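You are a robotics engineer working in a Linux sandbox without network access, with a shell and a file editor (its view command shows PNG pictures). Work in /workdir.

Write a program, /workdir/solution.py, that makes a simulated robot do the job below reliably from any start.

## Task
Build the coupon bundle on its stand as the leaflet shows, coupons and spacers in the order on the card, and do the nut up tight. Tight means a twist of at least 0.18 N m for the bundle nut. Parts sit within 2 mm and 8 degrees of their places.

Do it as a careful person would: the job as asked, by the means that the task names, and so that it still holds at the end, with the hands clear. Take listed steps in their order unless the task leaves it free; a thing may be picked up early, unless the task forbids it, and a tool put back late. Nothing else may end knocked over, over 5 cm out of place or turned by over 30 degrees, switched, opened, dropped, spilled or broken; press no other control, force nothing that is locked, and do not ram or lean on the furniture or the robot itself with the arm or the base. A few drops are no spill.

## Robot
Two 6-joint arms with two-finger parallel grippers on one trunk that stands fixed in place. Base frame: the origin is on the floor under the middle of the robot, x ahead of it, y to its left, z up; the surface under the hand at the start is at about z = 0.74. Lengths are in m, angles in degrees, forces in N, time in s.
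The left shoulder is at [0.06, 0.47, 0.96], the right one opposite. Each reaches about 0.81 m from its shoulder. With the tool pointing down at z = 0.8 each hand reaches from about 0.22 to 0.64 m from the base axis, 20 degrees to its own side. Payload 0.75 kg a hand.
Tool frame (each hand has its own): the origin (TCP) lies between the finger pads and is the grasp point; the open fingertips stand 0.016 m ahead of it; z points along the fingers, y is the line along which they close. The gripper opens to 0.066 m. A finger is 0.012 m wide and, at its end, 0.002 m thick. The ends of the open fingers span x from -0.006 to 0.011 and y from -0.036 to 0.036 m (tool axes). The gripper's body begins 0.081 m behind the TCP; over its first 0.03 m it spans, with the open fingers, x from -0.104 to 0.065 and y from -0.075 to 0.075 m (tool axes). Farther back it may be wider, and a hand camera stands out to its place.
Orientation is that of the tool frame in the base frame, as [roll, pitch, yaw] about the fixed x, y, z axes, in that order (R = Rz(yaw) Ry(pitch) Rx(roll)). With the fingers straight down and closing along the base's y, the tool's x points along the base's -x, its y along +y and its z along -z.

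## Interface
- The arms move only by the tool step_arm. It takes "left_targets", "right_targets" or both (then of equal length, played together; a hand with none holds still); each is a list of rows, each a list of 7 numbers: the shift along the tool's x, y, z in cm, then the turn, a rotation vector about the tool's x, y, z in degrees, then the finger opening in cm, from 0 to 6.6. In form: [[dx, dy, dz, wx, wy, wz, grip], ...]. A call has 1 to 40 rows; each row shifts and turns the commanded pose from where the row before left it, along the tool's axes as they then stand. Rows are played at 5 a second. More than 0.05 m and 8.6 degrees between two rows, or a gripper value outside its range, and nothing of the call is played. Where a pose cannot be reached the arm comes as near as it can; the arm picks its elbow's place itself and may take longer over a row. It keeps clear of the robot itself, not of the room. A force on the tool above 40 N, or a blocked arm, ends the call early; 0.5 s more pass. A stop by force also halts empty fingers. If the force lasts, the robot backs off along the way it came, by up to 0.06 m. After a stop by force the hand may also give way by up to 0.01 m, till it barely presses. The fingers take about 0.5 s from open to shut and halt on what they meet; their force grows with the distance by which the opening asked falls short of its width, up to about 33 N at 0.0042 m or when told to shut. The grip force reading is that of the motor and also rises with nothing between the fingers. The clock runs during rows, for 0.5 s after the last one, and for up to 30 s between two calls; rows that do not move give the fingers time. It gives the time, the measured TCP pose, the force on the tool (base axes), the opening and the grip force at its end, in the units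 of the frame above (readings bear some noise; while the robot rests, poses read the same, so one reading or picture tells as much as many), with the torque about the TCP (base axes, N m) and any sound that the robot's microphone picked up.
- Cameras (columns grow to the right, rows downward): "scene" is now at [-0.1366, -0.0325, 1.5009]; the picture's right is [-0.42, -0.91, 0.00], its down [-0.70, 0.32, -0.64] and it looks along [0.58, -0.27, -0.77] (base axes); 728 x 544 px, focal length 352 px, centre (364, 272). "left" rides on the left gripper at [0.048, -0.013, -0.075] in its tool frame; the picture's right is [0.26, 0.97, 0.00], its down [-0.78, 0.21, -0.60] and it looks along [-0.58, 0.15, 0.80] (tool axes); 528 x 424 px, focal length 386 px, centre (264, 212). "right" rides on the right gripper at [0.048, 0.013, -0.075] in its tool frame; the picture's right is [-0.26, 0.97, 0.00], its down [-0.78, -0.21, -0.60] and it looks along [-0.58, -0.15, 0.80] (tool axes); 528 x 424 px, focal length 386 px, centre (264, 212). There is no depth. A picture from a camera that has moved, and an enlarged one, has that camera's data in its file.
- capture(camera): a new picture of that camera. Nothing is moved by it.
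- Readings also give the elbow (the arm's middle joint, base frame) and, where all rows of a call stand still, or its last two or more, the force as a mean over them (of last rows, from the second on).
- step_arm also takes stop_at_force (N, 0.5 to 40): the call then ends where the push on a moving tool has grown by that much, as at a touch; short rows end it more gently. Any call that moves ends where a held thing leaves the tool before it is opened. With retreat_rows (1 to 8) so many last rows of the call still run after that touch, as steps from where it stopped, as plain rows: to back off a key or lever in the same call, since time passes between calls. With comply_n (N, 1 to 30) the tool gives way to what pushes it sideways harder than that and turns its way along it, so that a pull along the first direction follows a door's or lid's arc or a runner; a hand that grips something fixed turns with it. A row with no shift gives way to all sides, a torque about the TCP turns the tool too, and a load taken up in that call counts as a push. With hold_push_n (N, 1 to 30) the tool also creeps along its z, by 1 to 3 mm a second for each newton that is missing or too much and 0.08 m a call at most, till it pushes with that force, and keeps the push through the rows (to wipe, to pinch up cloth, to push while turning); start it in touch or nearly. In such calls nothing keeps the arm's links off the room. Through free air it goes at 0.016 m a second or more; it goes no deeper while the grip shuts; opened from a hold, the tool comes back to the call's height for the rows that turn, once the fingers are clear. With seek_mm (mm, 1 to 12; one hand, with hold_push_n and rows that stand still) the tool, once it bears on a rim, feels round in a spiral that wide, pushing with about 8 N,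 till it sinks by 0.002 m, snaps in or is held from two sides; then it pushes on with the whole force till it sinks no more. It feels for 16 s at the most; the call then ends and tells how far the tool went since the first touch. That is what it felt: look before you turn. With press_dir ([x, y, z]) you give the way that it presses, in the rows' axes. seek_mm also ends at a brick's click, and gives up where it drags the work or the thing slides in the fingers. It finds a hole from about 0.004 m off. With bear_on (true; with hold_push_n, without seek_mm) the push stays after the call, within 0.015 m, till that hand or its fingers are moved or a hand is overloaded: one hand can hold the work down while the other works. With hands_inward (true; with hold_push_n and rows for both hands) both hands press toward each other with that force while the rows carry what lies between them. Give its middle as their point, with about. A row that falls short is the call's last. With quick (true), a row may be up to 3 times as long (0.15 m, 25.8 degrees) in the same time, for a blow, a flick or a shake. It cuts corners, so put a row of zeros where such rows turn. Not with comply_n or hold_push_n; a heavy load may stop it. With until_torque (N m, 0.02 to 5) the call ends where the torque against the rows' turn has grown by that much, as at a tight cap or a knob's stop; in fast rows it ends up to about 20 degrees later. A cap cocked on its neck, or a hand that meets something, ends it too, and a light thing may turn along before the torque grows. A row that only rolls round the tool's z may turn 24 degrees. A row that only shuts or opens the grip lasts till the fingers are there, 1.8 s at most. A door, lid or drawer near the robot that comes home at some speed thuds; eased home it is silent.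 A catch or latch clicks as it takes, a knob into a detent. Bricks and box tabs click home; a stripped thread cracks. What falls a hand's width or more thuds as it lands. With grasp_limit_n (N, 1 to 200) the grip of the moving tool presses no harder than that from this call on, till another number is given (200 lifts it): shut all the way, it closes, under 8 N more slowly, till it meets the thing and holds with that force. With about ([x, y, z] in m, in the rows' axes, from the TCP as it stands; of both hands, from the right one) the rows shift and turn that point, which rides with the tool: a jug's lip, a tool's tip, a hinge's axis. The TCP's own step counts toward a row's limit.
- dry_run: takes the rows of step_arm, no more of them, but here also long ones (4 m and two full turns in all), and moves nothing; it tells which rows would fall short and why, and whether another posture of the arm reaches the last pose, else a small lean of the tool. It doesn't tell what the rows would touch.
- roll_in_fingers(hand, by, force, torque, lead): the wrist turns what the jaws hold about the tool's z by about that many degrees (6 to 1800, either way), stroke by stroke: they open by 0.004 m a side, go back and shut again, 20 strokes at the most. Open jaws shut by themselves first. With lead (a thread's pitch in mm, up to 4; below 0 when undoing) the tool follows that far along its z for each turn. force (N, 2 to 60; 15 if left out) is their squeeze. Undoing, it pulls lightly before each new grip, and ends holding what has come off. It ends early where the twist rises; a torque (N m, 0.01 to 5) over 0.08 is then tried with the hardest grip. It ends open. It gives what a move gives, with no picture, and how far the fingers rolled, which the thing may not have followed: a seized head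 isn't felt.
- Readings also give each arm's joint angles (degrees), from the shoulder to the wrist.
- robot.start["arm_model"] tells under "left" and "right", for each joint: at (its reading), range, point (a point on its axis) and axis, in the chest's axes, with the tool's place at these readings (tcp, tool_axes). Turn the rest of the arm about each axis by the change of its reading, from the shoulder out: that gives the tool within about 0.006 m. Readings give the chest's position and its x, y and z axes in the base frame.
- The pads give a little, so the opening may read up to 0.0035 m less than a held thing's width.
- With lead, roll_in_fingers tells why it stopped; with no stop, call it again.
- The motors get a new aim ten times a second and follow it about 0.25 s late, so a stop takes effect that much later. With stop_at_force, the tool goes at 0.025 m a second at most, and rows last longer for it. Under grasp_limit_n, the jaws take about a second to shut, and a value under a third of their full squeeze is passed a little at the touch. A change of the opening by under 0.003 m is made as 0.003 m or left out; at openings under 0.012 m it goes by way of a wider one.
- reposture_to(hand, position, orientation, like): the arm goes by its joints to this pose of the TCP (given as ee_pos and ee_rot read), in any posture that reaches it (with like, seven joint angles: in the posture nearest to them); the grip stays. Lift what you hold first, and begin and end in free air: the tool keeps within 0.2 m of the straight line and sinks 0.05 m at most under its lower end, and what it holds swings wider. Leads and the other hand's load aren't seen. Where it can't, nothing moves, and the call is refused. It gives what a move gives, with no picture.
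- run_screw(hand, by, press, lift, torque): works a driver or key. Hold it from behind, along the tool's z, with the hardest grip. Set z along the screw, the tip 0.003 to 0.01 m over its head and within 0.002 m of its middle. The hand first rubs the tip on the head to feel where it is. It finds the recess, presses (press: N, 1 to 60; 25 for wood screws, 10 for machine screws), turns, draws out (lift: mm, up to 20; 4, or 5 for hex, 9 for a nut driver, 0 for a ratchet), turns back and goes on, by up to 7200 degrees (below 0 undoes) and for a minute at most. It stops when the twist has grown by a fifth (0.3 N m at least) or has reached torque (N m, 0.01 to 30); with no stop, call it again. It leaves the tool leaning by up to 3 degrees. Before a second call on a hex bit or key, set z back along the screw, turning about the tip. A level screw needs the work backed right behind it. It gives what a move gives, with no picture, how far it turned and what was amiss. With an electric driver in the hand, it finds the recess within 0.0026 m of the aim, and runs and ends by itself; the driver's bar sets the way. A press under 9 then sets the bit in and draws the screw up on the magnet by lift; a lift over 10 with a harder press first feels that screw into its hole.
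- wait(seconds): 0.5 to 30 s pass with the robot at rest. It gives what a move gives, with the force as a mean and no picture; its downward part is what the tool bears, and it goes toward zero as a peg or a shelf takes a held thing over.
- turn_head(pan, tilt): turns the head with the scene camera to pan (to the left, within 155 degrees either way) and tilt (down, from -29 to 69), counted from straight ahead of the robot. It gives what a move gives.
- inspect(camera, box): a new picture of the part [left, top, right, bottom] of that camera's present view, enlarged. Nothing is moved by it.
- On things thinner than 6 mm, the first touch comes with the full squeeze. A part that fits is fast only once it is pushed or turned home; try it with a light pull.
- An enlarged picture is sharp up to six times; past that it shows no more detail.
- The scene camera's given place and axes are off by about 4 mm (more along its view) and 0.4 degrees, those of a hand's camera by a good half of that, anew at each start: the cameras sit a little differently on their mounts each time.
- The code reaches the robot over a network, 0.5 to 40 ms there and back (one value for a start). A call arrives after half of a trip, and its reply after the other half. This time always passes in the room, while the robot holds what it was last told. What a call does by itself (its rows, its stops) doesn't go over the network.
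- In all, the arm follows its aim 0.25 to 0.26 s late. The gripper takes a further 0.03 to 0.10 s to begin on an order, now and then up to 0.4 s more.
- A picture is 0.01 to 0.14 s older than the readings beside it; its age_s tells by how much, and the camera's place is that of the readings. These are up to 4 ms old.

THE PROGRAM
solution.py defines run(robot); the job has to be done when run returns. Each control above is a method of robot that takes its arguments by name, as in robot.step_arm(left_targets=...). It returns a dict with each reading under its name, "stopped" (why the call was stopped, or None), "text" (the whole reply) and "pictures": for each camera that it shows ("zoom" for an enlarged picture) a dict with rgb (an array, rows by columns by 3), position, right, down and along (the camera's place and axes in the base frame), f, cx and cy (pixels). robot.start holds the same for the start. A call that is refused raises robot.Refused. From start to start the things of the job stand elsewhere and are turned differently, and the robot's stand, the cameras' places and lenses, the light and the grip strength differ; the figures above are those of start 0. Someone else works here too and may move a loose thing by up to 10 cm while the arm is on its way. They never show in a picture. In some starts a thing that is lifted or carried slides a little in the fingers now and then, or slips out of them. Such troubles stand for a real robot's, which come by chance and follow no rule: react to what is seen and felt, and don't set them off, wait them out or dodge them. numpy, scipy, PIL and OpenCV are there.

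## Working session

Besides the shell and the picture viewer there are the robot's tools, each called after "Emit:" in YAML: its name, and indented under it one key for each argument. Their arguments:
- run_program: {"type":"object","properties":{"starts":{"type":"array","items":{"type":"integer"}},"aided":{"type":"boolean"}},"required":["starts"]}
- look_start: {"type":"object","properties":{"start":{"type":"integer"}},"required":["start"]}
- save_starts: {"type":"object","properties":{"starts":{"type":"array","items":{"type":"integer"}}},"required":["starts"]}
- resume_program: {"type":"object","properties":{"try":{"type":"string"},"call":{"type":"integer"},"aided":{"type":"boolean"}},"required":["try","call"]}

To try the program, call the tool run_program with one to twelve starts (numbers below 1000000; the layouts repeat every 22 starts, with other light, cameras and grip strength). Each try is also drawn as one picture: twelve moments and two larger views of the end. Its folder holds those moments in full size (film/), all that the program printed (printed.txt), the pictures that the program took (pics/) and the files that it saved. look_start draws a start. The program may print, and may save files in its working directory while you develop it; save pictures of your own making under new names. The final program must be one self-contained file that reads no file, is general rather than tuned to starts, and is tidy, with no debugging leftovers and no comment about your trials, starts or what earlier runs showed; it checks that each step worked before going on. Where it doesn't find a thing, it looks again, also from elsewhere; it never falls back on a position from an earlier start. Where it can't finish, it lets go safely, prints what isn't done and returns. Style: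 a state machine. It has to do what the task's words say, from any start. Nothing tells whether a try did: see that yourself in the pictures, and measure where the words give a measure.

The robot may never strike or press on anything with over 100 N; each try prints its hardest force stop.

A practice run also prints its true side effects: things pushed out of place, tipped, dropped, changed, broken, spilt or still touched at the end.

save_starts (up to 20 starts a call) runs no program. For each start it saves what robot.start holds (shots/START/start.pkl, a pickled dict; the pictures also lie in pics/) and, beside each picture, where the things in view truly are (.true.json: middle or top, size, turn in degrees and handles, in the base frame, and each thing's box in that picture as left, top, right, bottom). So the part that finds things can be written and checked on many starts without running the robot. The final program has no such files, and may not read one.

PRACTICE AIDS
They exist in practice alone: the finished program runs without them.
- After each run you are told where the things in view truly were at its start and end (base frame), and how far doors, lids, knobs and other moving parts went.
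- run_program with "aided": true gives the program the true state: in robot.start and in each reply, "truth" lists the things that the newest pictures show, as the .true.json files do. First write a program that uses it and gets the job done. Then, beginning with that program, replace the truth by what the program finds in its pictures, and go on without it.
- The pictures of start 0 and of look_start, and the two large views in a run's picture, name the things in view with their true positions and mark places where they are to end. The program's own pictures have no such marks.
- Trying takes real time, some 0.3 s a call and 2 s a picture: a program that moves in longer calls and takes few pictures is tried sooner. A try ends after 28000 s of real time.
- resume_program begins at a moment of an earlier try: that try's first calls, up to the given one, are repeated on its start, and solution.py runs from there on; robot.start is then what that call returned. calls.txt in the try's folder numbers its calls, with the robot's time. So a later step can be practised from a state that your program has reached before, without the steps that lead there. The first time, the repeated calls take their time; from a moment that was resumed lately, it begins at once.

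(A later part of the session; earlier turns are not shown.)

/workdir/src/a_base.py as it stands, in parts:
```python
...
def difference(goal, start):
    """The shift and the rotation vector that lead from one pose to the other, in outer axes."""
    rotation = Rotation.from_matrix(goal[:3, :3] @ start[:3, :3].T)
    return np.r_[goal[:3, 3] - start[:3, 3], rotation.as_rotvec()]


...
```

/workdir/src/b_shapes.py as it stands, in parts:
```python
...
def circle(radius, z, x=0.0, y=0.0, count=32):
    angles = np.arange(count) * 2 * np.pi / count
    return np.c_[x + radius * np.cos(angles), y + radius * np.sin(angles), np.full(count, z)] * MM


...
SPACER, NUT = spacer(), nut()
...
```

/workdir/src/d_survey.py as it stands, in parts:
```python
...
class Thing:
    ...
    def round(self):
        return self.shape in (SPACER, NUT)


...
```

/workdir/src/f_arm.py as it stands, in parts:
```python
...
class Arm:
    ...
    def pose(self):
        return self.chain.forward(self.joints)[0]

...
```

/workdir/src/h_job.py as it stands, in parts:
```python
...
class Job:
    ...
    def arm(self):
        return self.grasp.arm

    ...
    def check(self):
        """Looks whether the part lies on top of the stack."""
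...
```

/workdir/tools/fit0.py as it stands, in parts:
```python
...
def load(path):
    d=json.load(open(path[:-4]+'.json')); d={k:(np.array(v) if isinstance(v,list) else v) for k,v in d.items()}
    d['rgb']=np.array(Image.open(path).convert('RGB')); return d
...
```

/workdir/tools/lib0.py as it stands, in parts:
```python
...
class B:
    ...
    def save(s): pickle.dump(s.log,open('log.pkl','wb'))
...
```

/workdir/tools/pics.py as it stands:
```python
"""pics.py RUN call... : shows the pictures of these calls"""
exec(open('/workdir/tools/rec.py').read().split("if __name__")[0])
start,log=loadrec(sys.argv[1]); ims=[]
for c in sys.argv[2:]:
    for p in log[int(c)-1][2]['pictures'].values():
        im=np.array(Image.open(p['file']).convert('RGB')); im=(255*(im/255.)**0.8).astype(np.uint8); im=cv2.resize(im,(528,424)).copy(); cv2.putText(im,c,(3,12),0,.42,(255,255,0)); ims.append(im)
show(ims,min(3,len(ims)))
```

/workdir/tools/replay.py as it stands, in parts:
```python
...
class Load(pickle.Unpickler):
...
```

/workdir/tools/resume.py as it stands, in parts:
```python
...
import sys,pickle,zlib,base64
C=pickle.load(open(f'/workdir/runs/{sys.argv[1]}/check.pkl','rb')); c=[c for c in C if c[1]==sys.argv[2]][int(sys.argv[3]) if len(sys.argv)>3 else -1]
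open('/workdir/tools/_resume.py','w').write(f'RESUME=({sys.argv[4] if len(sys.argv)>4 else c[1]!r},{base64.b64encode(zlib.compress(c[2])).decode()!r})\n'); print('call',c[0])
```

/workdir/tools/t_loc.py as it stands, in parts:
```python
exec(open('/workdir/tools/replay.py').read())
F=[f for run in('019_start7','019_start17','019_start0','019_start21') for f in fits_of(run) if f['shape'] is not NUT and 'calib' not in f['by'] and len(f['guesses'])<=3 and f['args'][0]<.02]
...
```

```bash
cd /workdir && awk '$1>505 && $1<700' runs/026_start45/notes.txt | cut -c1-200; cat tools/replay.py
```

```text
 506.6 #299    fit find_stand<find_on_stud bundle 0.7 969 [ 0.6  0.4 -0.8  0.4  0.1  0.2]
 506.6 #299    fit find_on_stud<check COUPON 0.9 219 [ 0.3  0.4 -0.3  0.1 -0.1  0.2]
 506.6 #299 choose 
 506.6 #299 examine grey spacer right [0.437, -0.305, 0.74] lean 14 cost 2.4 
 515.2 #302    fit find_part<examine SPACER 0.26 354 [-2.8 -7.3 -6.7 -2.2 -0.9 -0.9]
 515.2 #302    fit find_part<examine SPACER 0.69 279 [-6.5 -3.  -0.3  3.  -1.3 -2.6]
 515.2 #303    fit find_board<examine BOARD 0.96 86 [-0.7 -2.5 -2.4 -0.4  0.6 -0.5]
 515.2 #303 choose 
 515.2 #303 examine grey spacer right [0.432, -0.309, 0.744] lean 14 cost 2.5 
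 522.9 #305    fit find_part<examine SPACER 0.71 353 [ 0.6 -0.4 -0.2  0.4  0.7  1. ]
 522.9 #305 pick 
 526.0 #307    settle right True 1 [ 0.5  0.4 -0.7]
 528.3 #309    settle right True 1 [ 0.5 -0.2 -0. ]
 529.4 #310    fingers right 7.0 13.9
 531.1 #311 align 
 535.8 #313 SETBACK the right arm stopped: stopped in row 16 (right hand): the held thing left the tool; the commanded pose is now the measured one
 535.8 #313 recover 
 537.8 #315 survey 
 543.2 #327     9 parts ['grey spacer', 'white spacer', 'white spacer'] stand [0.263, 0.005] -88 bias [ 5.53 -1.62]
 543.2 #327 choose 
 543.2 #327 examine grey spacer right [0.62, -0.538, 0.74] lean 14 cost 1.8 
 552.5 #329    fit find_part<examine SPACER 0.68 360 [-8.4 -6.8 -0.  -0.6  0.  -1.5]
 552.5 #329 pick 
 558.5 #334    settle right True 4 [-1.1 -0.9 -1. ]
 559.8 #335    settle right True 0 [ 0.1 -0.2 -0.8]
 560.9 #336    fingers right 7.0 13.3
 562.7 #337 align 
 568.2 #340    fit find_held<align SPACER 0.7 272 [-1.5  0.1 -1.   0.2  0.4 -0.2]
 568.2 #341    fit find_stand<align bundle 0.72 248 [ 0.  -0.3  1.5 -0.2 -0.  -0.3]
 568.2 #341 thread 
 573.7 #344    settle right True 1 [ 0.1 -0.6 -0.1]
 575.5 #345    height [ -0.3   0.2 109.9  -0.3  -0.2  -0. ]
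 575.5 #345 lower 
 582.8 #349 check 
 584.5 #351    fit find_stand<find_on_stud bundle 0.67 1044 [-0.3  0.5 -0.2 -0.1  0.5 -0.1]
 584.5 #351    fit find_on_stud<check SPACER 0.7 251 [-0.1 -0.   0.4  0.7 -1.3 -0.2]
 584.5 #351 choose 
 584.5 #351 examine black coupon left [0.408, 0.013, 0.754] lean -10 cost 3.6 
 594.6 #354    fit find_part<examine COUPON 0.89 260 [ 8.6  7.5  1.6  0.5 -0.2 -0.4]
 594.6 #354 pick 
 597.8 #356    settle left True 1 [1.4 0.4 0.7]
 600.5 #358    settle left True 1 [-0.6 -0.7 -0. ]
 601.7 #359    fingers left 42.8 49.8
 603.5 #360 SETBACK the left arm stopped: stopped in row 6 (left hand): the held thing left the tool; the commanded pose is now the measured one
 603.5 #360 recover 
 606.5 #363 survey 
 612.3 #375     7 parts ['grey spacer', 'white spacer'] stand [0.263, 0.006] -88 bias [ 6.28 -0.71]
 612.3 #375 choose 
 612.3 #375 examine black coupon left [0.416, 0.022, 0.754] lean 10 cost 0.8 
 622.5 #377    fit find_part<examine COUPON 0.82 305 [-0.9 -0.2  1.9 -0.3 -0.1 -0.4]
 622.5 #377 pick 
 625.7 #379    settle left True 1 [-0.5 -0.9  0.4]
 629.3 #382    settle left True 2 [ 0.5  0.4 -0.3]
 630.5 #383    fingers left 42.8 49.8
 632.2 #384 align 
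 637.1 #387    fit find_held<align COUPON 0.78 268 [-0.6  0.   0.2 -0.   0.1  0. ]
 637.1 #388    fit find_stand<align bundle 0.71 336 [-0.8  0.2 -0.7  0.3 -0.4  0.3]
 637.1 #388 thread 
 641.9 #390    settle left True 0 [0.5 0.1 1.7]
 643.9 #391    height [  0.    0.8 109.8  -0.2  -0.    0. ]
 643.9 #391 lower 
 650.9 #395 check 
 652.7 #397    fit find_stand<find_on_stud bundle 0.65 1019 [ 0.6  0.1 -1.   0.2  0.1 -0.2]
 652.7 #397    fit find_on_stud<check COUPON 0.88 244 [-0.3  0.2  0.1  0.2 -0.2  0.4]
 652.7 #397 choose 
 652.7 #397 examine grey spacer left [0.372, -0.009, 0.74] lean 14 cost 2.7 
 660.1 #399    fit find_part<examine SPACER 0.2 350 [-3.6 -1.4  0.3  0.1 -0.6 -0.3]
 660.1 #399    fit find_part<examine SPACER 0.73 293 [-1.1 -0.6  1.1  8.9 -2.6 -2.2]
 660.1 #399 choose 
 660.1 #399 look_around 
 660.1 #399 SETBACK no grey spacer is found
 660.1 #399 recover 
 660.1 #399 survey 
 669.9 #410     7 parts ['grey spacer', 'white spacer', 'white spacer'] stand [0.263, 0.005] -88 bias [ 5.37 -1.45]
 669.9 #410 choose 
 669.9 #410 examine grey spacer left [0.372, -0.01, 0.74] lean 14 cost 2.7 
 681.6 #412    fit find_part<examine SPACER 0.19 357 [-0.7  4.  -1.2  1.6 -1.4  1.6]
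 681.6 #412    fit find_part<examine SPACER 0.72 292 [-1.  -0.2  1.2 -8.2  1.  -2.3]
 681.6 #412 choose 
 681.6 #412 look_around 
 688.7 #414 choose 
 688.7 #414 examine grey spacer left [0.367, -0.01, 0.74] lean 14 cost 2.6 
 693.5 #416    fit find_part<examine SPACER 0.19 358 [ 1.7 -1.2 -0.7 -1.1 -0.1 -0.5]
 693.5 #416    fit find_part<examine SPACER 0.73 293 [ 4.4  0.1  1.2 -5.8  0.5 -2.2]
 693.5 #416 choose 
 693.5 #416 look_around 
"""replay.py RUN t0 t1 [filter] : draws the fits of a try"""
exec(open('/workdir/tools/rec.py').read().split("if __name__")[0])
import io
SHAPES={k:v for k,v in list(globals().items()) if isinstance(v,Shape)}
def _solid(c,b): return Solid(c,bore=b/MM)
class Load(pickle.Unpickler):
    def persistent_load(s,k): return None if k=='robot' else globals()[k[6:]] if k.startswith('class ') else SHAPES.get(k)
def view_of(f):
    p=f['pic']; return View({**p,'rgb':np.array(Image.open(p['file']).convert('RGB'))},f['camera'],f['blockers'])
def old_fits(run):
    class End(BaseException): pass
    start,log=loadrec(run)
    class Replay:
        class Refused(Exception): pass
        i=0;t=0
        def __getattr__(s,name):
            def call(**kw):
                if s.i>=len(log): raise End
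                n,k,r=log[s.i]; s.i+=1
                if n!=name: raise End
                s.t=r.get('time',s.t)
                return {**r,'pictures':{c:{**p,'rgb':np.array(Image.open(p['file']).convert('RGB'))} for c,p in r['pictures'].items()}}
            return call
    G={'__name__':'sol'}; exec(open(f'/workdir/runs/{run}/solution.py').read().split('import pickle, traceback')[0],G); rp=Replay(); rp.start=start; F=[]; old=G['locate']
    names={id(v):k for k,v in G.items() if isinstance(v,G['Shape'])}
    conv=lambda o:SHAPES[names[id(o)]] if id(o) in names else Shape([Solid(s.corners,bore=s.bore/MM) for s in o.solids],o.spacing/MM,o.rims,o.holes)
    def locate(view,shape,guesses,*a,**k):
        f=old(view,shape,guesses,*a,**k); fr=sys._getframe(1)
        if not isinstance(fr.f_locals.get('self'),G['Overview']): F.append(dict(t=rp.t,call=rp.i,shape=conv(shape),guesses=guesses[:1],pose=f.pose,score=f.score,camera=view.camera,blockers=[(conv(s),p) for s,p in view.blockers],by=fr.f_code.co_name+'<'+fr.f_back.f_code.co_name,args=a))
        return f
    G['locate']=locate
    try: G['Job'](rp).run()
    except BaseException as e: pass
    return F
def fits_of(run):
    try: F=Load(open(f'/workdir/runs/{run}/fits.pkl','rb')).load()
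    except Exception: F=old_fits(run)
    start,log=loadrec(run)
    for f in F: f['pic']=list(log[f['call']-1][2]['pictures'].values())[0]; f['run']=run
    return F
if __name__=='__main__' and sys.argv[0].endswith('replay.py'):
    key=sys.argv[4] if len(sys.argv)>4 else ''
    F=[f for f in fits_of(sys.argv[1]) if float(sys.argv[2])<=f['t']<=float(sys.argv[3]) and any(k in f['by'] for k in key.split(','))][:20]
    sc=0.75 if len(F)>9 else 1
    show([overlay(v:=view_of(f),[(f['shape'],f['pose'])],sc*528/v.size[0],f"{f['t']} {f['by']} {f['score']:.2f}") for f in F],4 if len(F)>9 else min(3,len(F)))
```

View /workdir/runs/026_start45/film.png

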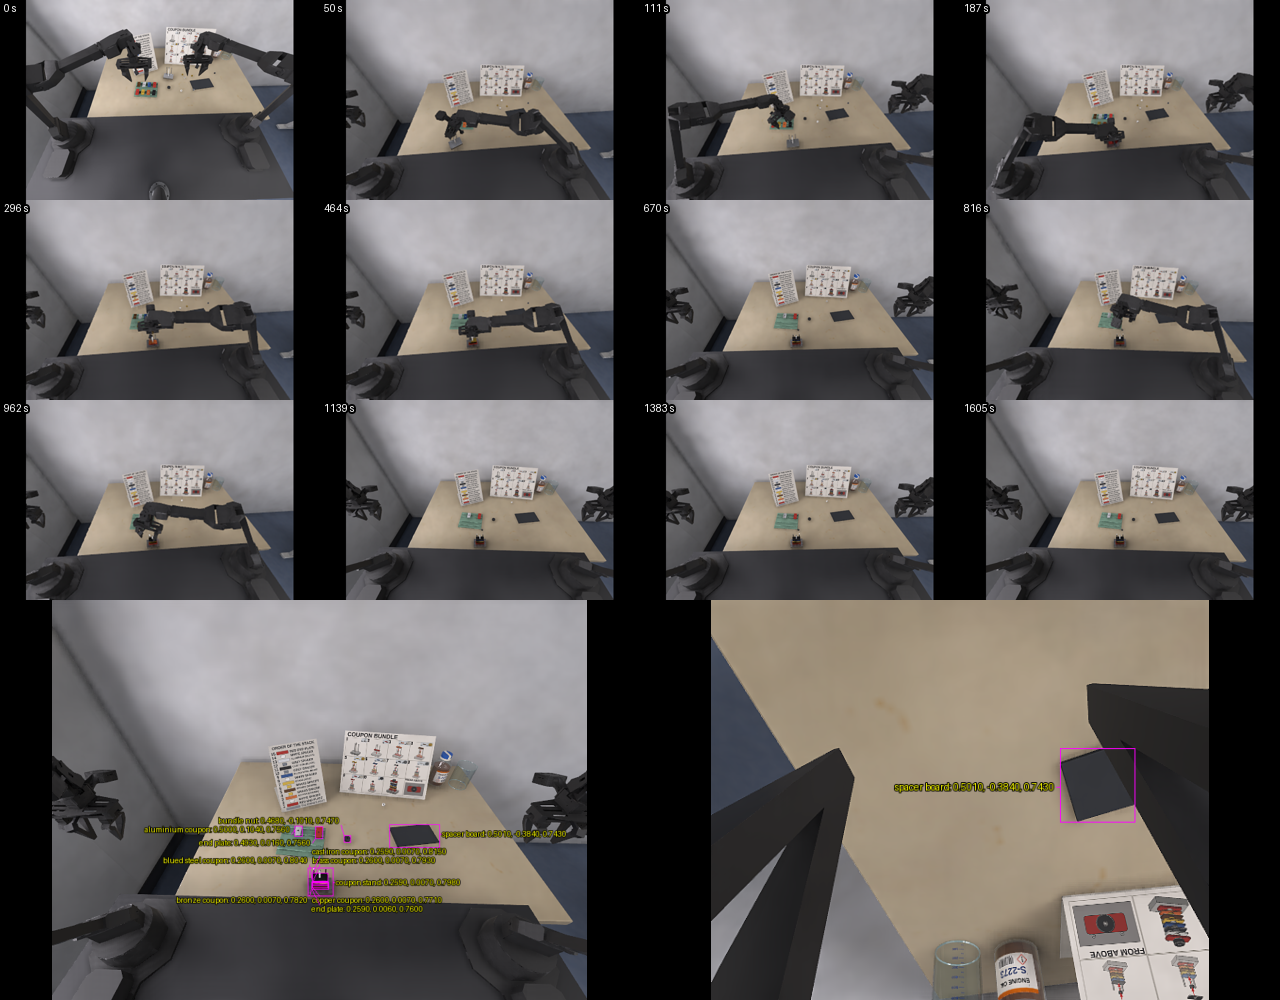

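```bash
cd /workdir && awk '$1>385 && $1<470' runs/026_start47/notes.txt | cut -c1-200; python3 tools/rec.py 026_start47 400 430 | cut -c1-260; python3 tools/replay.py 026_start47 400 430
```

```text
 385.6 #236    fit find_part<examine COUPON 0.72 307 [ 0.7  0.9  0.4 -0.8 -0.1 -0.2]
 385.6 #236 pick 
 388.6 #238    settle left True 1 [-0.7  0.5 -0.1]
 389.9 #239    settle left True 0 [-0.9 -0.9 -0.9]
 391.7 #240    fingers left 42.8 49.7
 393.4 #241 align 
 398.3 #244    fit find_held<align COUPON 0.78 267 [-0.   0.   0.1 -0.6 -0.1 -0.4]
 398.3 #245    fit find_stand<align bundle 0.6 344 [ 0.5  0.4 -0.9  0.2 -0.3  0.2]
 398.3 #245 thread 
 405.5 #250    settle left True 3 [-0.3  0.3 -0.6]
 407.2 #251    height [  0.5  -0.5 109.6  -0.2  -0.   -0.1]
 407.2 #251 lower 
 411.8 #253 SETBACK the left arm stopped: stopped in row 8 (left hand): the held thing left the tool; the commanded pose is now the measured one
 411.8 #253 recover 
 415.2 #255 check 
 417.7 #258    fit find_stand<find_on_stud bundle 0.48 964 [ 0.4  0.2 -0.4  0.1 -0.3 -0.2]
 417.7 #258    fit find_on_stud<check COUPON 0.21 257 [-2.2 -0.2 -0.1  0.6 -0.1 -4.2]
 421.3 #260    fit find_stand<find_on_stud bundle 0.44 1076 [ 1.1 -0.2  0.5 -0.1 -0.4 -0.2]
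 421.3 #260    fit find_on_stud<check COUPON 0.19 277 [-2.8  4.8  0.2 -1.  -2.2 -1. ]
 425.5 #262    fit find_stand<find_on_stud bundle 0.44 878 [ 0.9 -0.1  1.  -0.2 -0.3  0.2]
 425.5 #262    fit find_on_stud<check COUPON 0.23 187 [ 1.8  1.8 -1.5 -1.6  0.6 -0. ]
 425.5 #262 SETBACK the blue coupon is not in its place on the stand
 425.5 #262 recover 
 425.5 #262 survey 
 431.9 #273     8 parts ['white spacer'] stand [0.254, -0.021] -90 bias [-4.53  2.59]
 431.9 #273 choose 
 431.9 #273 look_around 
246 401.5 step_arm l 8 [0.2498, -0.0191, 0.8784] [-179.7, 9.0, 178.6] F [-0.4, -0.6, 0.1] M [0.03, 0.04, 0.01] 0.0497 27.7  
247 402.8 step_arm l 4 [0.2527, -0.0194, 0.8735] [-179.3, 9.1, 178.8] F [0.4, -0.3, 0.0] M [0.03, 0.0, 0.06] 0.0497 27.4  
248 403.7 step_arm l 2 [0.2524, -0.0176, 0.8707] [179.9, 8.9, 178.6] F [-1.5, 2.4, -0.1] M [-0.02, -0.05, 0.01] 0.0497 27.9  
249 404.6 step_arm l 2 [0.2525, -0.0183, 0.8714] [-179.7, 8.6, 178.9] F [-0.5, -1.6, -1.7] M [0.05, -0.02, -0.02] 0.0497 27.3  
250 405.5 step_arm l 2 [0.2532, -0.0185, 0.8726] [-179.7, 8.8, 179.1] F [0.8, 0.6, -0.3] M [-0.01, 0.03, -0.02] 0.0497 27.6  
251 407.2 step_arm l 6 [0.254, -0.0192, 0.8625] [-179.5, 9.0, 178.8] F [0.3, 0.1, 0.1] M [0.04, 0.0, -0.03] 0.0497 27.7  
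252 409.3 step_arm l 7 [0.2543, -0.0194, 0.8528] [-179.6, 9.1, 178.8] F [-1.3, 3.9, 11.8] M [0.16, 0.09, -0.01] 0.0497 28.2  
253 411.8 step_arm l 8 [0.2544, -0.0179, 0.8206] [-179.8, 9.2, 178.8] F [0.4, 0.7, 2.2] M [0.04, -0.03, -0.02] 0.0416 4.8 stopped in row 8 (left hand): the held thing left the tool; the commanded pose is now the measured one 
254 412.9 step_arm l 2 [0.2542, -0.018, 0.8205] [-179.7, 9.1, 178.9] F [0.1, 0.0, 0.8] M [0.07, -0.01, -0.01] 0.0576 0.0  
255 415.2 step_arm l 9 [0.2536, -0.0193, 0.9003] [-179.1, 9.2, 178.6] F [-0.8, 0.2, -1.6] M [0.0, 0.0, 0.04] 0.0576 0.1  
256 415.9 reposture_to l 0 [0.2543, -0.0219, 0.9039] [-178.6, 9.3, 178.7] F [-0.4, 3.0, -1.0] M [0.01, 0.0, -0.01] 0.0576 0.0  
257 417.7 step_arm l 6 [0.1576, -0.0225, 0.9201] [179.8, 14.0, 178.5] F [0.7, -3.6, -0.9] M [-0.04, 0.03, -0.06] 0.0656 0.0  
259 421.3 step_arm l 10 [0.1588, 0.0761, 0.9248] [-179.7, 24.9, 134.1] F [0.6, -1.6, -0.6] M [0.01, 0.04, 0.02] 0.0656 0.1  
261 425.5 step_arm l 12 [0.2704, 0.0557, 0.9217] [-179.5, 10.3, 77.6] F [-2.4, 1.9, 1.0] M [0.01, -0.01, 0.03] 0.0656 0.0  
```

View /workdir/view/a.png

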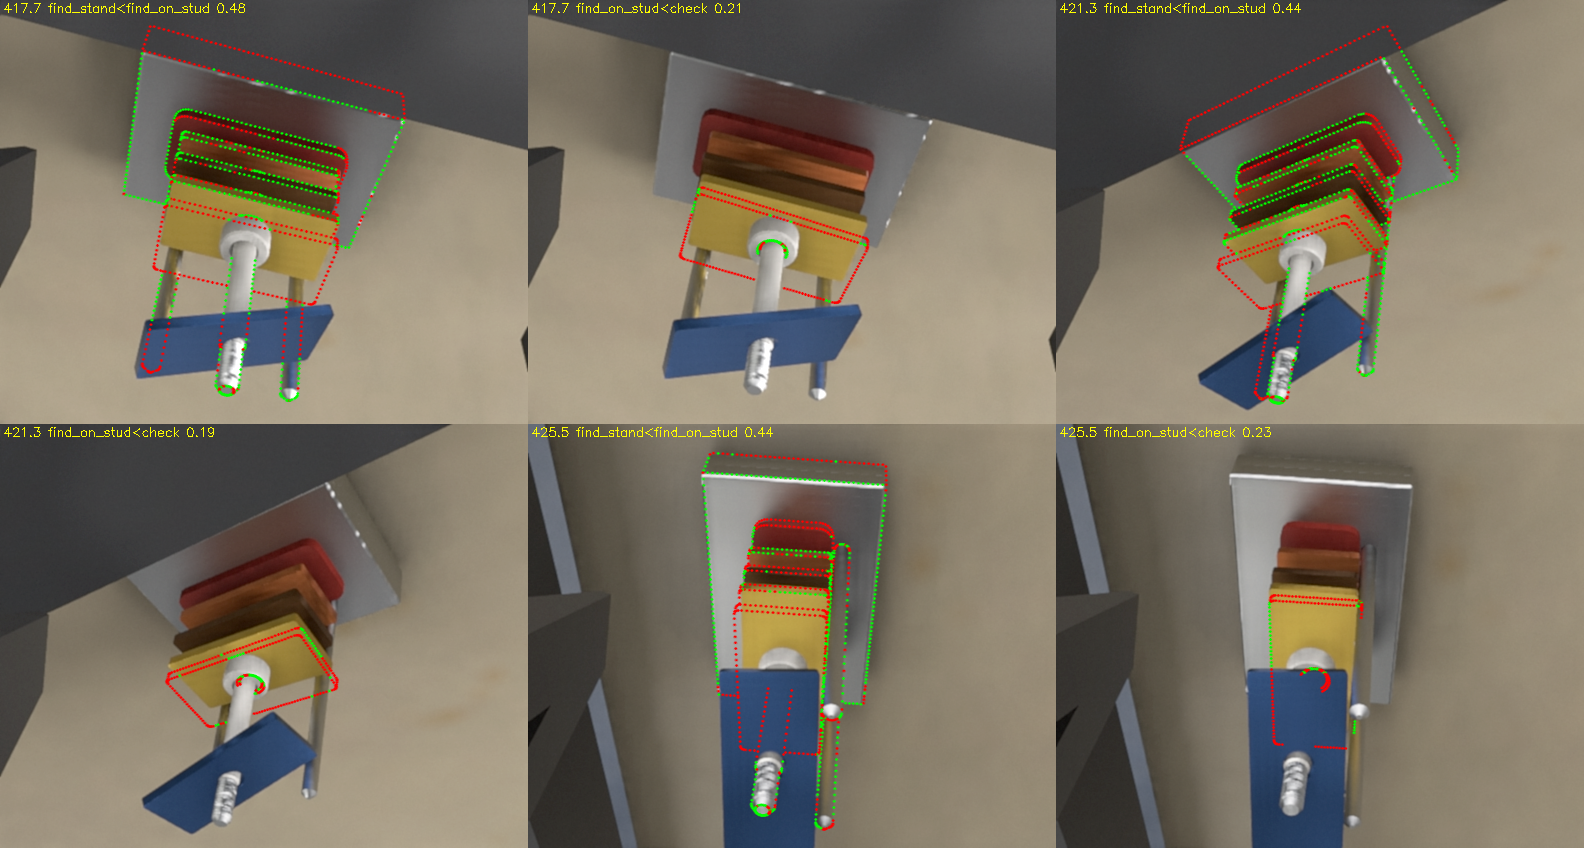

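```bash
cd /workdir && cat runs/026_start50/notes.txt | cut -c1-200 | head -40;  grep -E "parts|examine |SETB|find_part" runs/026_start53/notes.txt | cut -c1-200 | head -60
```

```text
   0.0 #0 prepare 
   0.0 #1    fit calibrate_camera<prepare bundle 0.74 361 [-2.5 -1.9 -0.7  0.1  0.2  0.3]
   0.0 #2    fit calibrate_camera<prepare bundle 0.69 390 [-0.3 -0.8  1.4 -0.2  0.1  0. ]
   0.0 #2 read_order 
   9.6 #9 survey 
  10.7 #19     16 parts [] stand [0.519, -0.187] 1 bias [0. 0.]
  10.7 #19 fetch_stand 
  20.1 #21    fit find_stand<sight_stand bundle 0.76 580 [ 5.2 -6.2 -3.1 -0.2  1.4 -1.3]
  24.1 #23    fit find_stand<sight_stand bundle 0.82 603 [0.2 2.1 1.6 0.7 0.1 0.1]
  27.9 #25    fit find_stand<sight_stand bundle 0.81 471 [0.2 0.6 0.7 0.2 0.1 0.2]
  36.4 #28    settle right True 0 [0.2 0.2 0.3]
  37.6 #29    fingers right 0 5.2
  39.9 #30    height [ 9.8  5.7 42.2 -0.2  0.   0.2]
  39.9 #30    height [ 9.8  5.7 42.2 -0.2  0.   0.2]
  54.4 #37    stand [0.254, 0.002] -90 [0. 0. 0. 0. 0. 0.] [ 0.1  0.3 -0.4 -1.  -1.2 -0.3]
  54.4 #37 fetch_stand 
  54.4 #37    stand [0.254, 0.002] -90 [0. 0. 0. 0. 0. 0.] [ 0.1  0.3 -0.4 -1.  -1.2 -0.3]
  54.4 #37 meet_stand 
  59.2 #39    fit find_stand<sight_stand bundle 0.8 527 [ 0.8 -1.2 -1.1 -0.2 -0.4  0.1]
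  63.4 #41    fit find_stand<sight_stand bundle 0.83 588 [-0.1  1.  -0.7  0.  -0.2 -0.1]
  67.0 #43    fit find_stand<sight_stand bundle 0.78 533 [-0.5 -0.1 -1.2  0.1 -0.1 -0. ]
  74.1 #45    fit find_stand<sight_stand bundle 0.71 605 [ 0.7 -1.5 -0.3 -0.6 -0.4 -0.1]
  82.8 #48    fit find_stand<sight_stand bundle 0.65 526 [-8.7 -1.2  4.  -1.3 -1.5  1.2]
  87.0 #50    fit find_stand<sight_stand bundle 0.71 605 [-1.1  5.1 -1.2 -0.9  0.2  0.4]
  90.9 #52    fit find_stand<sight_stand bundle 0.71 441 [-0.8  0.   0.8 -0.1  0.4 -0.2]
  98.2 #54    fit find_stand<sight_stand bundle 0.83 578 [ 1.1 -0.4 -0.8 -0.6 -0.3  0. ]
 102.7 #56    fit find_stand<sight_stand bundle 0.76 670 [ 2.1 -0.1  0.8 -0.  -0.7  0.2]
 102.7 #56    stand [0.249, 0.004] -89 [-0.5 -0.1 -0.3 -0.1  0.4  2.5] [ 0.7  0.4 -0.8 -0.9 -1.1 -0.3]
 102.7 #56 survey 
 108.5 #67 SETBACK the stand is not found
 108.5 #67 recover 
 108.5 #67 survey 
 111.0 #77 SETBACK the stand is not found
 111.0 #77 recover 
 111.0 #77 survey 
 113.5 #87 SETBACK the stand is not found
 113.5 #87 recover 
 113.5 #87 survey 
 116.0 #97 SETBACK the stand is not found
 116.0 #97 recover 
  10.8 #19     17 parts ['silver coupon', 'white spacer'] stand [0.571, -0.118] -64 bias [0. 0.]
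 102.1 #67     18 parts ['silver coupon', 'white spacer', 'white spacer'] stand [0.266, 0.044] -89 bias [1.91 5.32]
 102.1 #67 examine red end plate left [0.409, 0.165, 0.754] lean 10 cost 0.8 
 110.3 #69    fit find_part<examine END_PLATE 0.87 322 [ 0.7  0.9 -1.2 -0.2  0.2 -0. ]
 137.7 #86 examine white spacer right [0.383, -0.051, 0.74] lean 14 cost 1.8 
 146.3 #89    fit find_part<examine SPACER 0.73 349 [ 0.4 -1.   0.6  0.3 -0.9 -0.8]
 172.5 #107 examine orange coupon left [0.429, 0.079, 0.754] lean 10 cost 0.7 
 181.3 #110    fit find_part<examine COUPON 0.83 307 [-1.3  0.8 -0.9 -0.2  0.4 -0.3]
 208.9 #127 examine gold spacer right [0.466, -0.072, 0.74] lean 14 cost 1.8 
 217.6 #130    fit find_part<examine SPACER 0.69 357 [ 1.5 -0.5  0.7  0.5 -0.7  3.8]
 241.9 #147 examine brown coupon left [0.489, 0.182, 0.754] lean 10 cost 0.8 
 250.2 #150    fit find_part<examine COUPON 0.82 307 [-0.6  1.  -2.1 -0.2  0.3 -0.2]
 276.7 #166 examine gold spacer right [0.38, -0.375, 0.74] lean 14 cost 1.8 
 284.6 #169    fit find_part<examine SPACER 0.73 350 [ 0.6 -1.2  1.3 -0.  -0.8  2.5]
 315.3 #191 examine gold coupon left [0.42, 0.122, 0.754] lean 10 cost 0.7 
 323.9 #194    fit find_part<examine COUPON 0.82 307 [-0.9  0.8 -1.  -0.3  0.2 -0.2]
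 352.1 #213 examine white spacer right [0.45, -0.123, 0.74] lean 14 cost 1.8 
 360.7 #216    fit find_part<examine SPACER 0.71 350 [ 0.4 -0.7  1.2  0.2 -0.8 -0.8]
 391.2 #239 examine blue coupon left [0.507, 0.096, 0.754] lean 10 cost 0.7 
 400.4 #242    fit find_part<examine COUPON 0.8 306 [-0.5  0.8 -1.9 -0.2  0.2 -0.1]
 430.0 #262 examine grey spacer right [0.482, -0.164, 0.74] lean 14 cost 1.8 
 438.9 #265    fit find_part<examine SPACER 0.7 358 [ 0.6 -1.2  1.7  0.1 -0.6  0.9]
 464.2 #282 examine black coupon left [0.438, 0.036, 0.754] lean -10 cost 3.9 
 473.9 #285    fit find_part<examine COUPON 0.86 262 [-1.1  0.7 -1.   0.6  0.2 -0. ]
 502.7 #304 examine grey spacer right [0.396, -0.268, 0.74] lean 14 cost 1.7 
 511.4 #307    fit find_part<examine SPACER 0.68 355 [ 0.9 -1.   2.2  0.2 -0.2  0.1]
 541.1 #328 examine silver coupon left [0.497, 0.138, 0.754] lean 10 cost 0.8 
 550.8 #331    fit find_part<examine COUPON 0.83 307 [-0.4  1.7 -1.9 -0.2  0.3 -0.1]
 577.8 #349 examine white spacer right [0.577, -0.354, 0.74] lean 14 cost 1.8 
 587.8 #352    fit find_part<examine SPACER 0.16 355 [ 0.8 -0.5  1.2  0.1 -1.5 -1.8]
 587.8 #352    fit find_part<examine SPACER 0.77 293 [-0.9 -0.5  2.8 -3.3 -0.8  8.4]
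 587.8 #353    fit find_board<examine BOARD 0.93 20 [ 3.3  0.5  0.  -0.  -0.  -0.2]
 587.8 #353 SETBACK no white spacer is found
 594.5 #364     5 parts ['silver coupon', 'white spacer', 'white spacer'] stand [0.266, 0.044] -89 bias [1.97 5.2 ]
 594.5 #364 examine white spacer right [0.577, -0.355, 0.74] lean 14 cost 1.7 
 605.5 #366    fit find_part<examine SPACER 0.17 356 [-1.8  1.9  2.6  0.9 -0.1 -0.1]
 605.5 #366    fit find_part<examine SPACER 0.76 289 [-1.2  2.1  2.4  4.  -0.5 -2.7]
 605.5 #367    fit find_board<examine BOARD 0.94 21 [ 3.8 -0.4  0.1 -0.1 -0.  -0.1]
 681.0 #399 SETBACK no white spacer is found within reach
 685.4 #410     6 parts ['silver coupon', 'white spacer', 'white spacer', 'white spacer'] stand [0.266, 0.044] -89 bias [1.7  5.04]
 685.4 #410 examine white spacer right [0.577, -0.355, 0.74] lean 14 cost 1.9 
 696.5 #412    fit find_part<examine SPACER 0.16 359 [-0.3  0.3  1.5  0.1 -0.7 -0.4]
 696.5 #412    fit find_part<examine SPACER 0.76 290 [-0.9  1.6  2.7  5.6 -0.4 -0.9]
 696.5 #413    fit find_board<examine BOARD 0.91 20 [ 3.5  0.2  0.  -0.  -0.   0.2]
 696.5 #413 examine white spacer right [0.679, -0.745, 0.74] lean 34 cost 4.1 
 702.0 #415    fit find_part<examine SPACER 0.04 343 [-20.6  -0.6   0.1   0.1   0.1  -0. ]
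 702.0 #415    fit find_part<examine SPACER 0.58 241 [-32.4  13.1   5.2   8.8  -0.3  -0.1]
 702.0 #415 examine white spacer right [0.647, -0.73, 0.75] lean 41 cost 6.3 
 706.7 #417    fit find_part<examine SPACER 0.04 314 [-4.6 -5.5 -0.1  0.1 -0.1 -0.9]
 706.7 #417 SETBACK the white spacer is not where it was seen
 711.6 #428     5 parts ['silver coupon', 'white spacer', 'white spacer'] stand [0.266, 0.044] -89 bias [2.1  5.26]
 711.6 #428 examine white spacer right [0.577, -0.355, 0.74] lean 14 cost 2.5 
 722.3 #430    fit find_part<examine SPACER 0.16 357 [-0.   3.4  0.7  2.   0.7 -0.1]
 722.3 #430    fit find_part<examine SPACER 0.76 295 [-1.2  2.   2.9  6.1 -0.3 -0.3]
 722.3 #431    fit find_board<examine BOARD 0.93 23 [ 4.1  0.6  0.   0.  -0.  -0.2]
 797.2 #463 SETBACK no white spacer is found within reach
 801.4 #474     4 parts ['silver coupon', 'white spacer'] stand [0.266, 0.044] -89 bias [1.88 5.23]
 801.4 #474 examine white spacer right [0.577, -0.356, 0.74] lean 20 cost 2.8 
 811.8 #476    fit find_part<examine SPACER 0.15 352 [-1.   2.7  2.   1.3  0.7 -1.6]
 811.8 #476    fit find_part<examine SPACER 0.72 285 [-0.8  2.5  2.5  5.5 -0.3 -1. ]
```

```bash
cd /workdir && cat > tools/t_lower.py <<'EOF'
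import pickle,sys,glob,numpy as np,re
for d in sorted(sum([glob.glob(f'/workdir/runs/{r}_*') for r in sys.argv[1:]],[])):
    start,log=pickle.load(open(d+'/rec.pkl','rb')); N=open(d+'/notes.txt').read().split('\n'); out=[]
    for i,l in enumerate(N):
        w=l.split()
        if len(w)==3 and w[2]=='lower':
            c=int(w[1][1:]); h=[float(x) for x in re.findall(r'-?[\d.]+',N[i-1].split('height')[1])]
            side='left' if 'left_targets' in log[c][1] else 'right'
            z0=log[c-1][2][side+'_ee_pos'][2]; r=log[c][2]; F=r[side+'_contact_force']; r2=log[c+1][2]
            out.append(f"{side[0]}{h[2]+1000*(r[side+'_ee_pos'][2]-z0):.0f}/{F[2]:.0f}"+('!' if F[2]>5 else ''))
    print(d.split('/')[-1],' '.join(out))
EOF
python3 tools/t_lower.py 019 026; python3 tools/pics.py 026_start50 58 59 60; cp view/a.png view/b.png; python3 tools/replay.py 026_start53 587 707
```

```text
019_start0 r94/0 r98/0 l94/2 r93/0 l92/-0 r100/11! l102/13! r95/2 r94/1 r95/1 r94/1 r94/1 l102/14! r95/1 l101/5
019_start17 l101/9! l95/1 l94/1
019_start21 l95/2 r95/2 l94/-0 l93/1 l94/1 r94/2 l95/2 r94/1 l94/0 l97/1 l101/8! r94/1 l95/1 r95/2 l98/1
019_start7 l95/1 r95/1 l102/11! r95/0 l95/-0 l100/13! l92/1 l100/8! l95/1 r94/2 l94/1 r94/2 l101/14! l96/1 l100/7!
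026_start45 l100/10! r95/1 l96/1 r101/12! l102/13! r95/1 l95/1 r101/12! l94/1 r95/2 l95/1
026_start46 l100/11! r101/11! r102/10! r101/10! l95/0 r100/8! l95/2 r95/1 r102/11! r95/0 r101/10! r100/8! r95/1 r96/1 r100/2
026_start47 l100/7! r101/10! l95/0 l93/1 l93/0 l101/9! l94/2 r95/1 l100/12!
026_start48 l100/11! l94/1 l95/1 l99/10! l94/1 r100/8! l94/0 r94/1 l94/0 r96/1 l101/13! r95/1 l95/1 r93/1 l100/2
026_start49 l96/1 l95/2 l95/0 l100/8! l94/0 l100/12! l94/1 r94/1 l95/1 r101/8! l95/1 r95/1 l95/1 r94/0 l99/2
026_start50 
026_start52 l95/1 l93/1 l95/1 l94/1 l94/1 l94/1 l102/14! l101/10! l95/1 r95/1 l94/1 r101/10! l102/16! r101/11! l99/0
026_start53 l95/1 r95/0 l94/1 r95/2 l100/11! r94/1 l101/14! r93/0 l95/1 r94/0 l94/1 r101/8! l96/0
```

View /workdir/view/b.png

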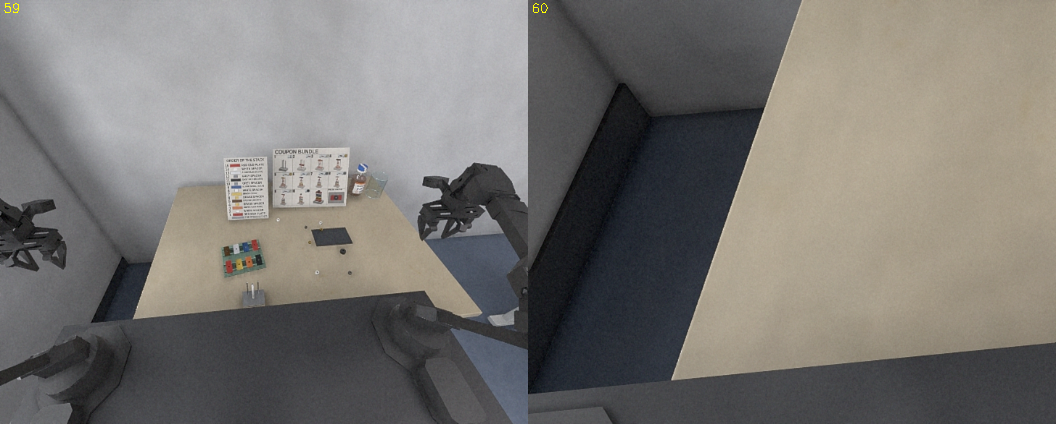

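View /workdir/view/a.png

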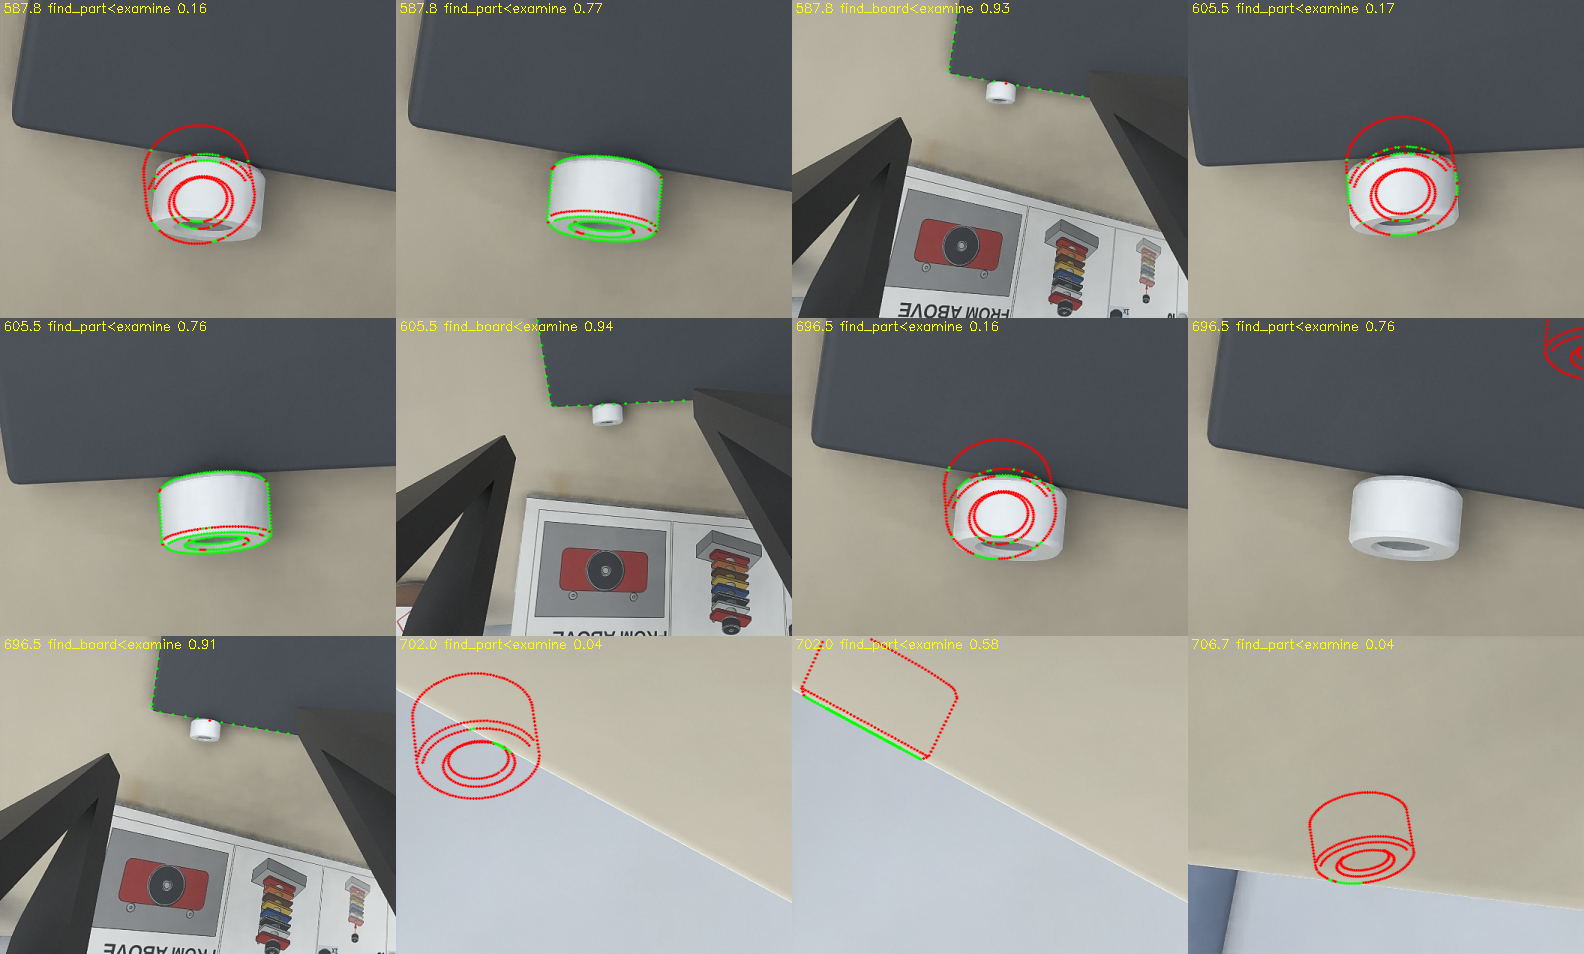

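```bash
cd /workdir && cat > tools/t_lower2.py <<'EOF'
exec(open('/workdir/tools/replay.py').read().split("if __name__=='__main__' and sys.argv[0].endswith('replay")[0])
rows=[]
for d in sorted(sum([glob.glob(f'/workdir/runs/{r}_*') for r in sys.argv[1:]],[])):
    start,log=pickle.load(open(d+'/rec.pkl','rb'))
    for c,name,blob in pickle.load(open(d+'/check.pkl','rb')):
        if name!='lower': continue
        J=Load(io.BytesIO(blob)).load(); arm=J['grasp'].arm; st=J['layout'].stand; out=[]
        for k in (-2,-1,0,1):
            r=log[c+k][2]; arm.link.readings=r; out.append(difference(arm.pose@J['held'],st)[:3]*1000)
        F=log[c][2][arm.side+'_contact_force']; F2=log[c+1][2][arm.side+'_contact_force']
        rows.append((arm.side,J['part'].shape is SPACER,F[2]>5,out,F,F2,d[-7:],np.degrees(np.arcsin(-arm.pose[2,0]))))
pickle.dump(rows,open('/tmp/rows.pkl','wb'))
im=np.full((820,1640,3),255,np.uint8)
for side,sp,caught,out,F,F2,d,lean in rows:
    for col,k in enumerate((0,1,2,3)):
        o=(205+410*col,205+410*(side=='right'))
        cv2.circle(im,o,80,(200,200,200)); cv2.circle(im,o,160,(200,200,200)); cv2.putText(im,side+' '+('hover','109','step','after')[k]+' (x right,y up)',(o[0]-190,o[1]-185),0,.45,(0,0,0))
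        p=(int(o[0]+80*out[k][0]),int(o[1]-80*out[k][1])); cv2.circle(im,p,4,(255,0,0) if caught else (0,140,0),-1 if sp else 1)
Image.fromarray(im).save('/workdir/view/a.png')
for r in rows:
    if r[2] and r[6] in('start46','start52','start45'): print(r[0][0],r[1],r[3][1].round(1),r[3][2].round(1),r[3][3].round(1),r[4],r[5])
EOF
python3 tools/t_lower2.py 019 026
```

```text
l False [ -0.7   0.6 108.2] [ -0.   -0.9 100.6] [ 1.  -0.3 28.3] [-3.5, 4.5, 10.4] [-1.0, 1.9, 9.9]
r True [ -0.5   1.  109.2] [ -0.5   1.4 100.7] [-1.2  1.1 56.7] [-2.4, -2.1, 11.8] [-0.7, 0.5, 0.6]
l False [  0.2  -1.3 111.1] [  0.3  -1.1 101.6] [ 1.3 -0.4 44.7] [-2.2, 3.8, 12.6] [0.6, 0.5, -0.2]
r True [  0.8   0.6 110.4] [  0.7   1.3 100.6] [ 0.6  1.2 67.4] [-2.0, -2.2, 11.8] [-1.3, 0.1, 3.0]
l False [  0.    1.2 108.4] [  0.   -1.1 100.3] [ 2.1 -1.2 29.1] [-3.2, 3.9, 11.1] [-2.6, 3.9, 9.7]
r True [  0.3   0.8 110.4] [  1.    0.9 100.6] [ 1.6 -0.5 65.2] [-2.0, -3.1, 11.3] [1.4, 0.0, 0.0]
r False [  0.4   0.3 109.9] [  0.3   0.7 101.7] [ 2.8 -0.7 32.6] [-2.9, -3.5, 9.5] [0.4, 0.9, 1.5]
r True [ -0.    0.6 109.5] [  0.8   0.4 100.8] [ 2.9 -0.9 39.1] [-2.0, -4.4, 10.0] [1.0, 1.3, 0.9]
r True [  0.2   1.1 111. ] [ 0.8  0.5 99.7] [ 1.5 -0.4 63.3] [-1.8, -3.0, 7.8] [1.7, 0.0, 0.2]
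r False [ -2.2  -0.3 108.8] [ -0.    0.1 102. ] [-1.  -0.5 65.1] [-4.9, -5.5, 10.8] [-1.8, 0.5, 1.9]
r False [ -0.2   1.  111.5] [  0.5   0.5 101.2] [ 0.8 -0.2 77.1] [-2.7, -3.6, 10.4] [-0.4, 0.9, 0.5]
r True [ -0.6   0.5 108.9] [  0.6   0.5 100.5] [ 3.5  0.2 90.5] [-2.5, -3.6, 7.8] [-1.7, -6.5, 12.3]
l False [ -0.4  -0.7 110.3] [ -0.4  -1.  101.6] [ 0.4 -0.7 54.9] [-3.8, 4.4, 13.6] [-0.2, -0.4, 0.5]
l True [ -0.3  -0.7 109.5] [  0.4  -1.  100.6] [ 0.9  0.1 57.3] [-3.8, 4.6, 10.4] [-0.2, -0.6, 2.3]
r True [ -0.5   0.5 109.4] [  0.1   0.9 100.8] [-0.4 -0.  78.7] [-1.9, -3.5, 9.7] [-0.7, -0.8, 1.0]
l False [ -0.1  -0.6 109.6] [ -0.7  -1.5 102. ] [ -0.4  -1.6 101. ] [-3.8, 4.3, 16.0] [-5.4, 8.3, 20.6]
r True [  0.2   1.1 109.9] [  0.4   1.3 100.8] [  0.6   1.2 100.5] [-2.1, -2.1, 10.6] [-3.3, -5.2, 11.4]
```

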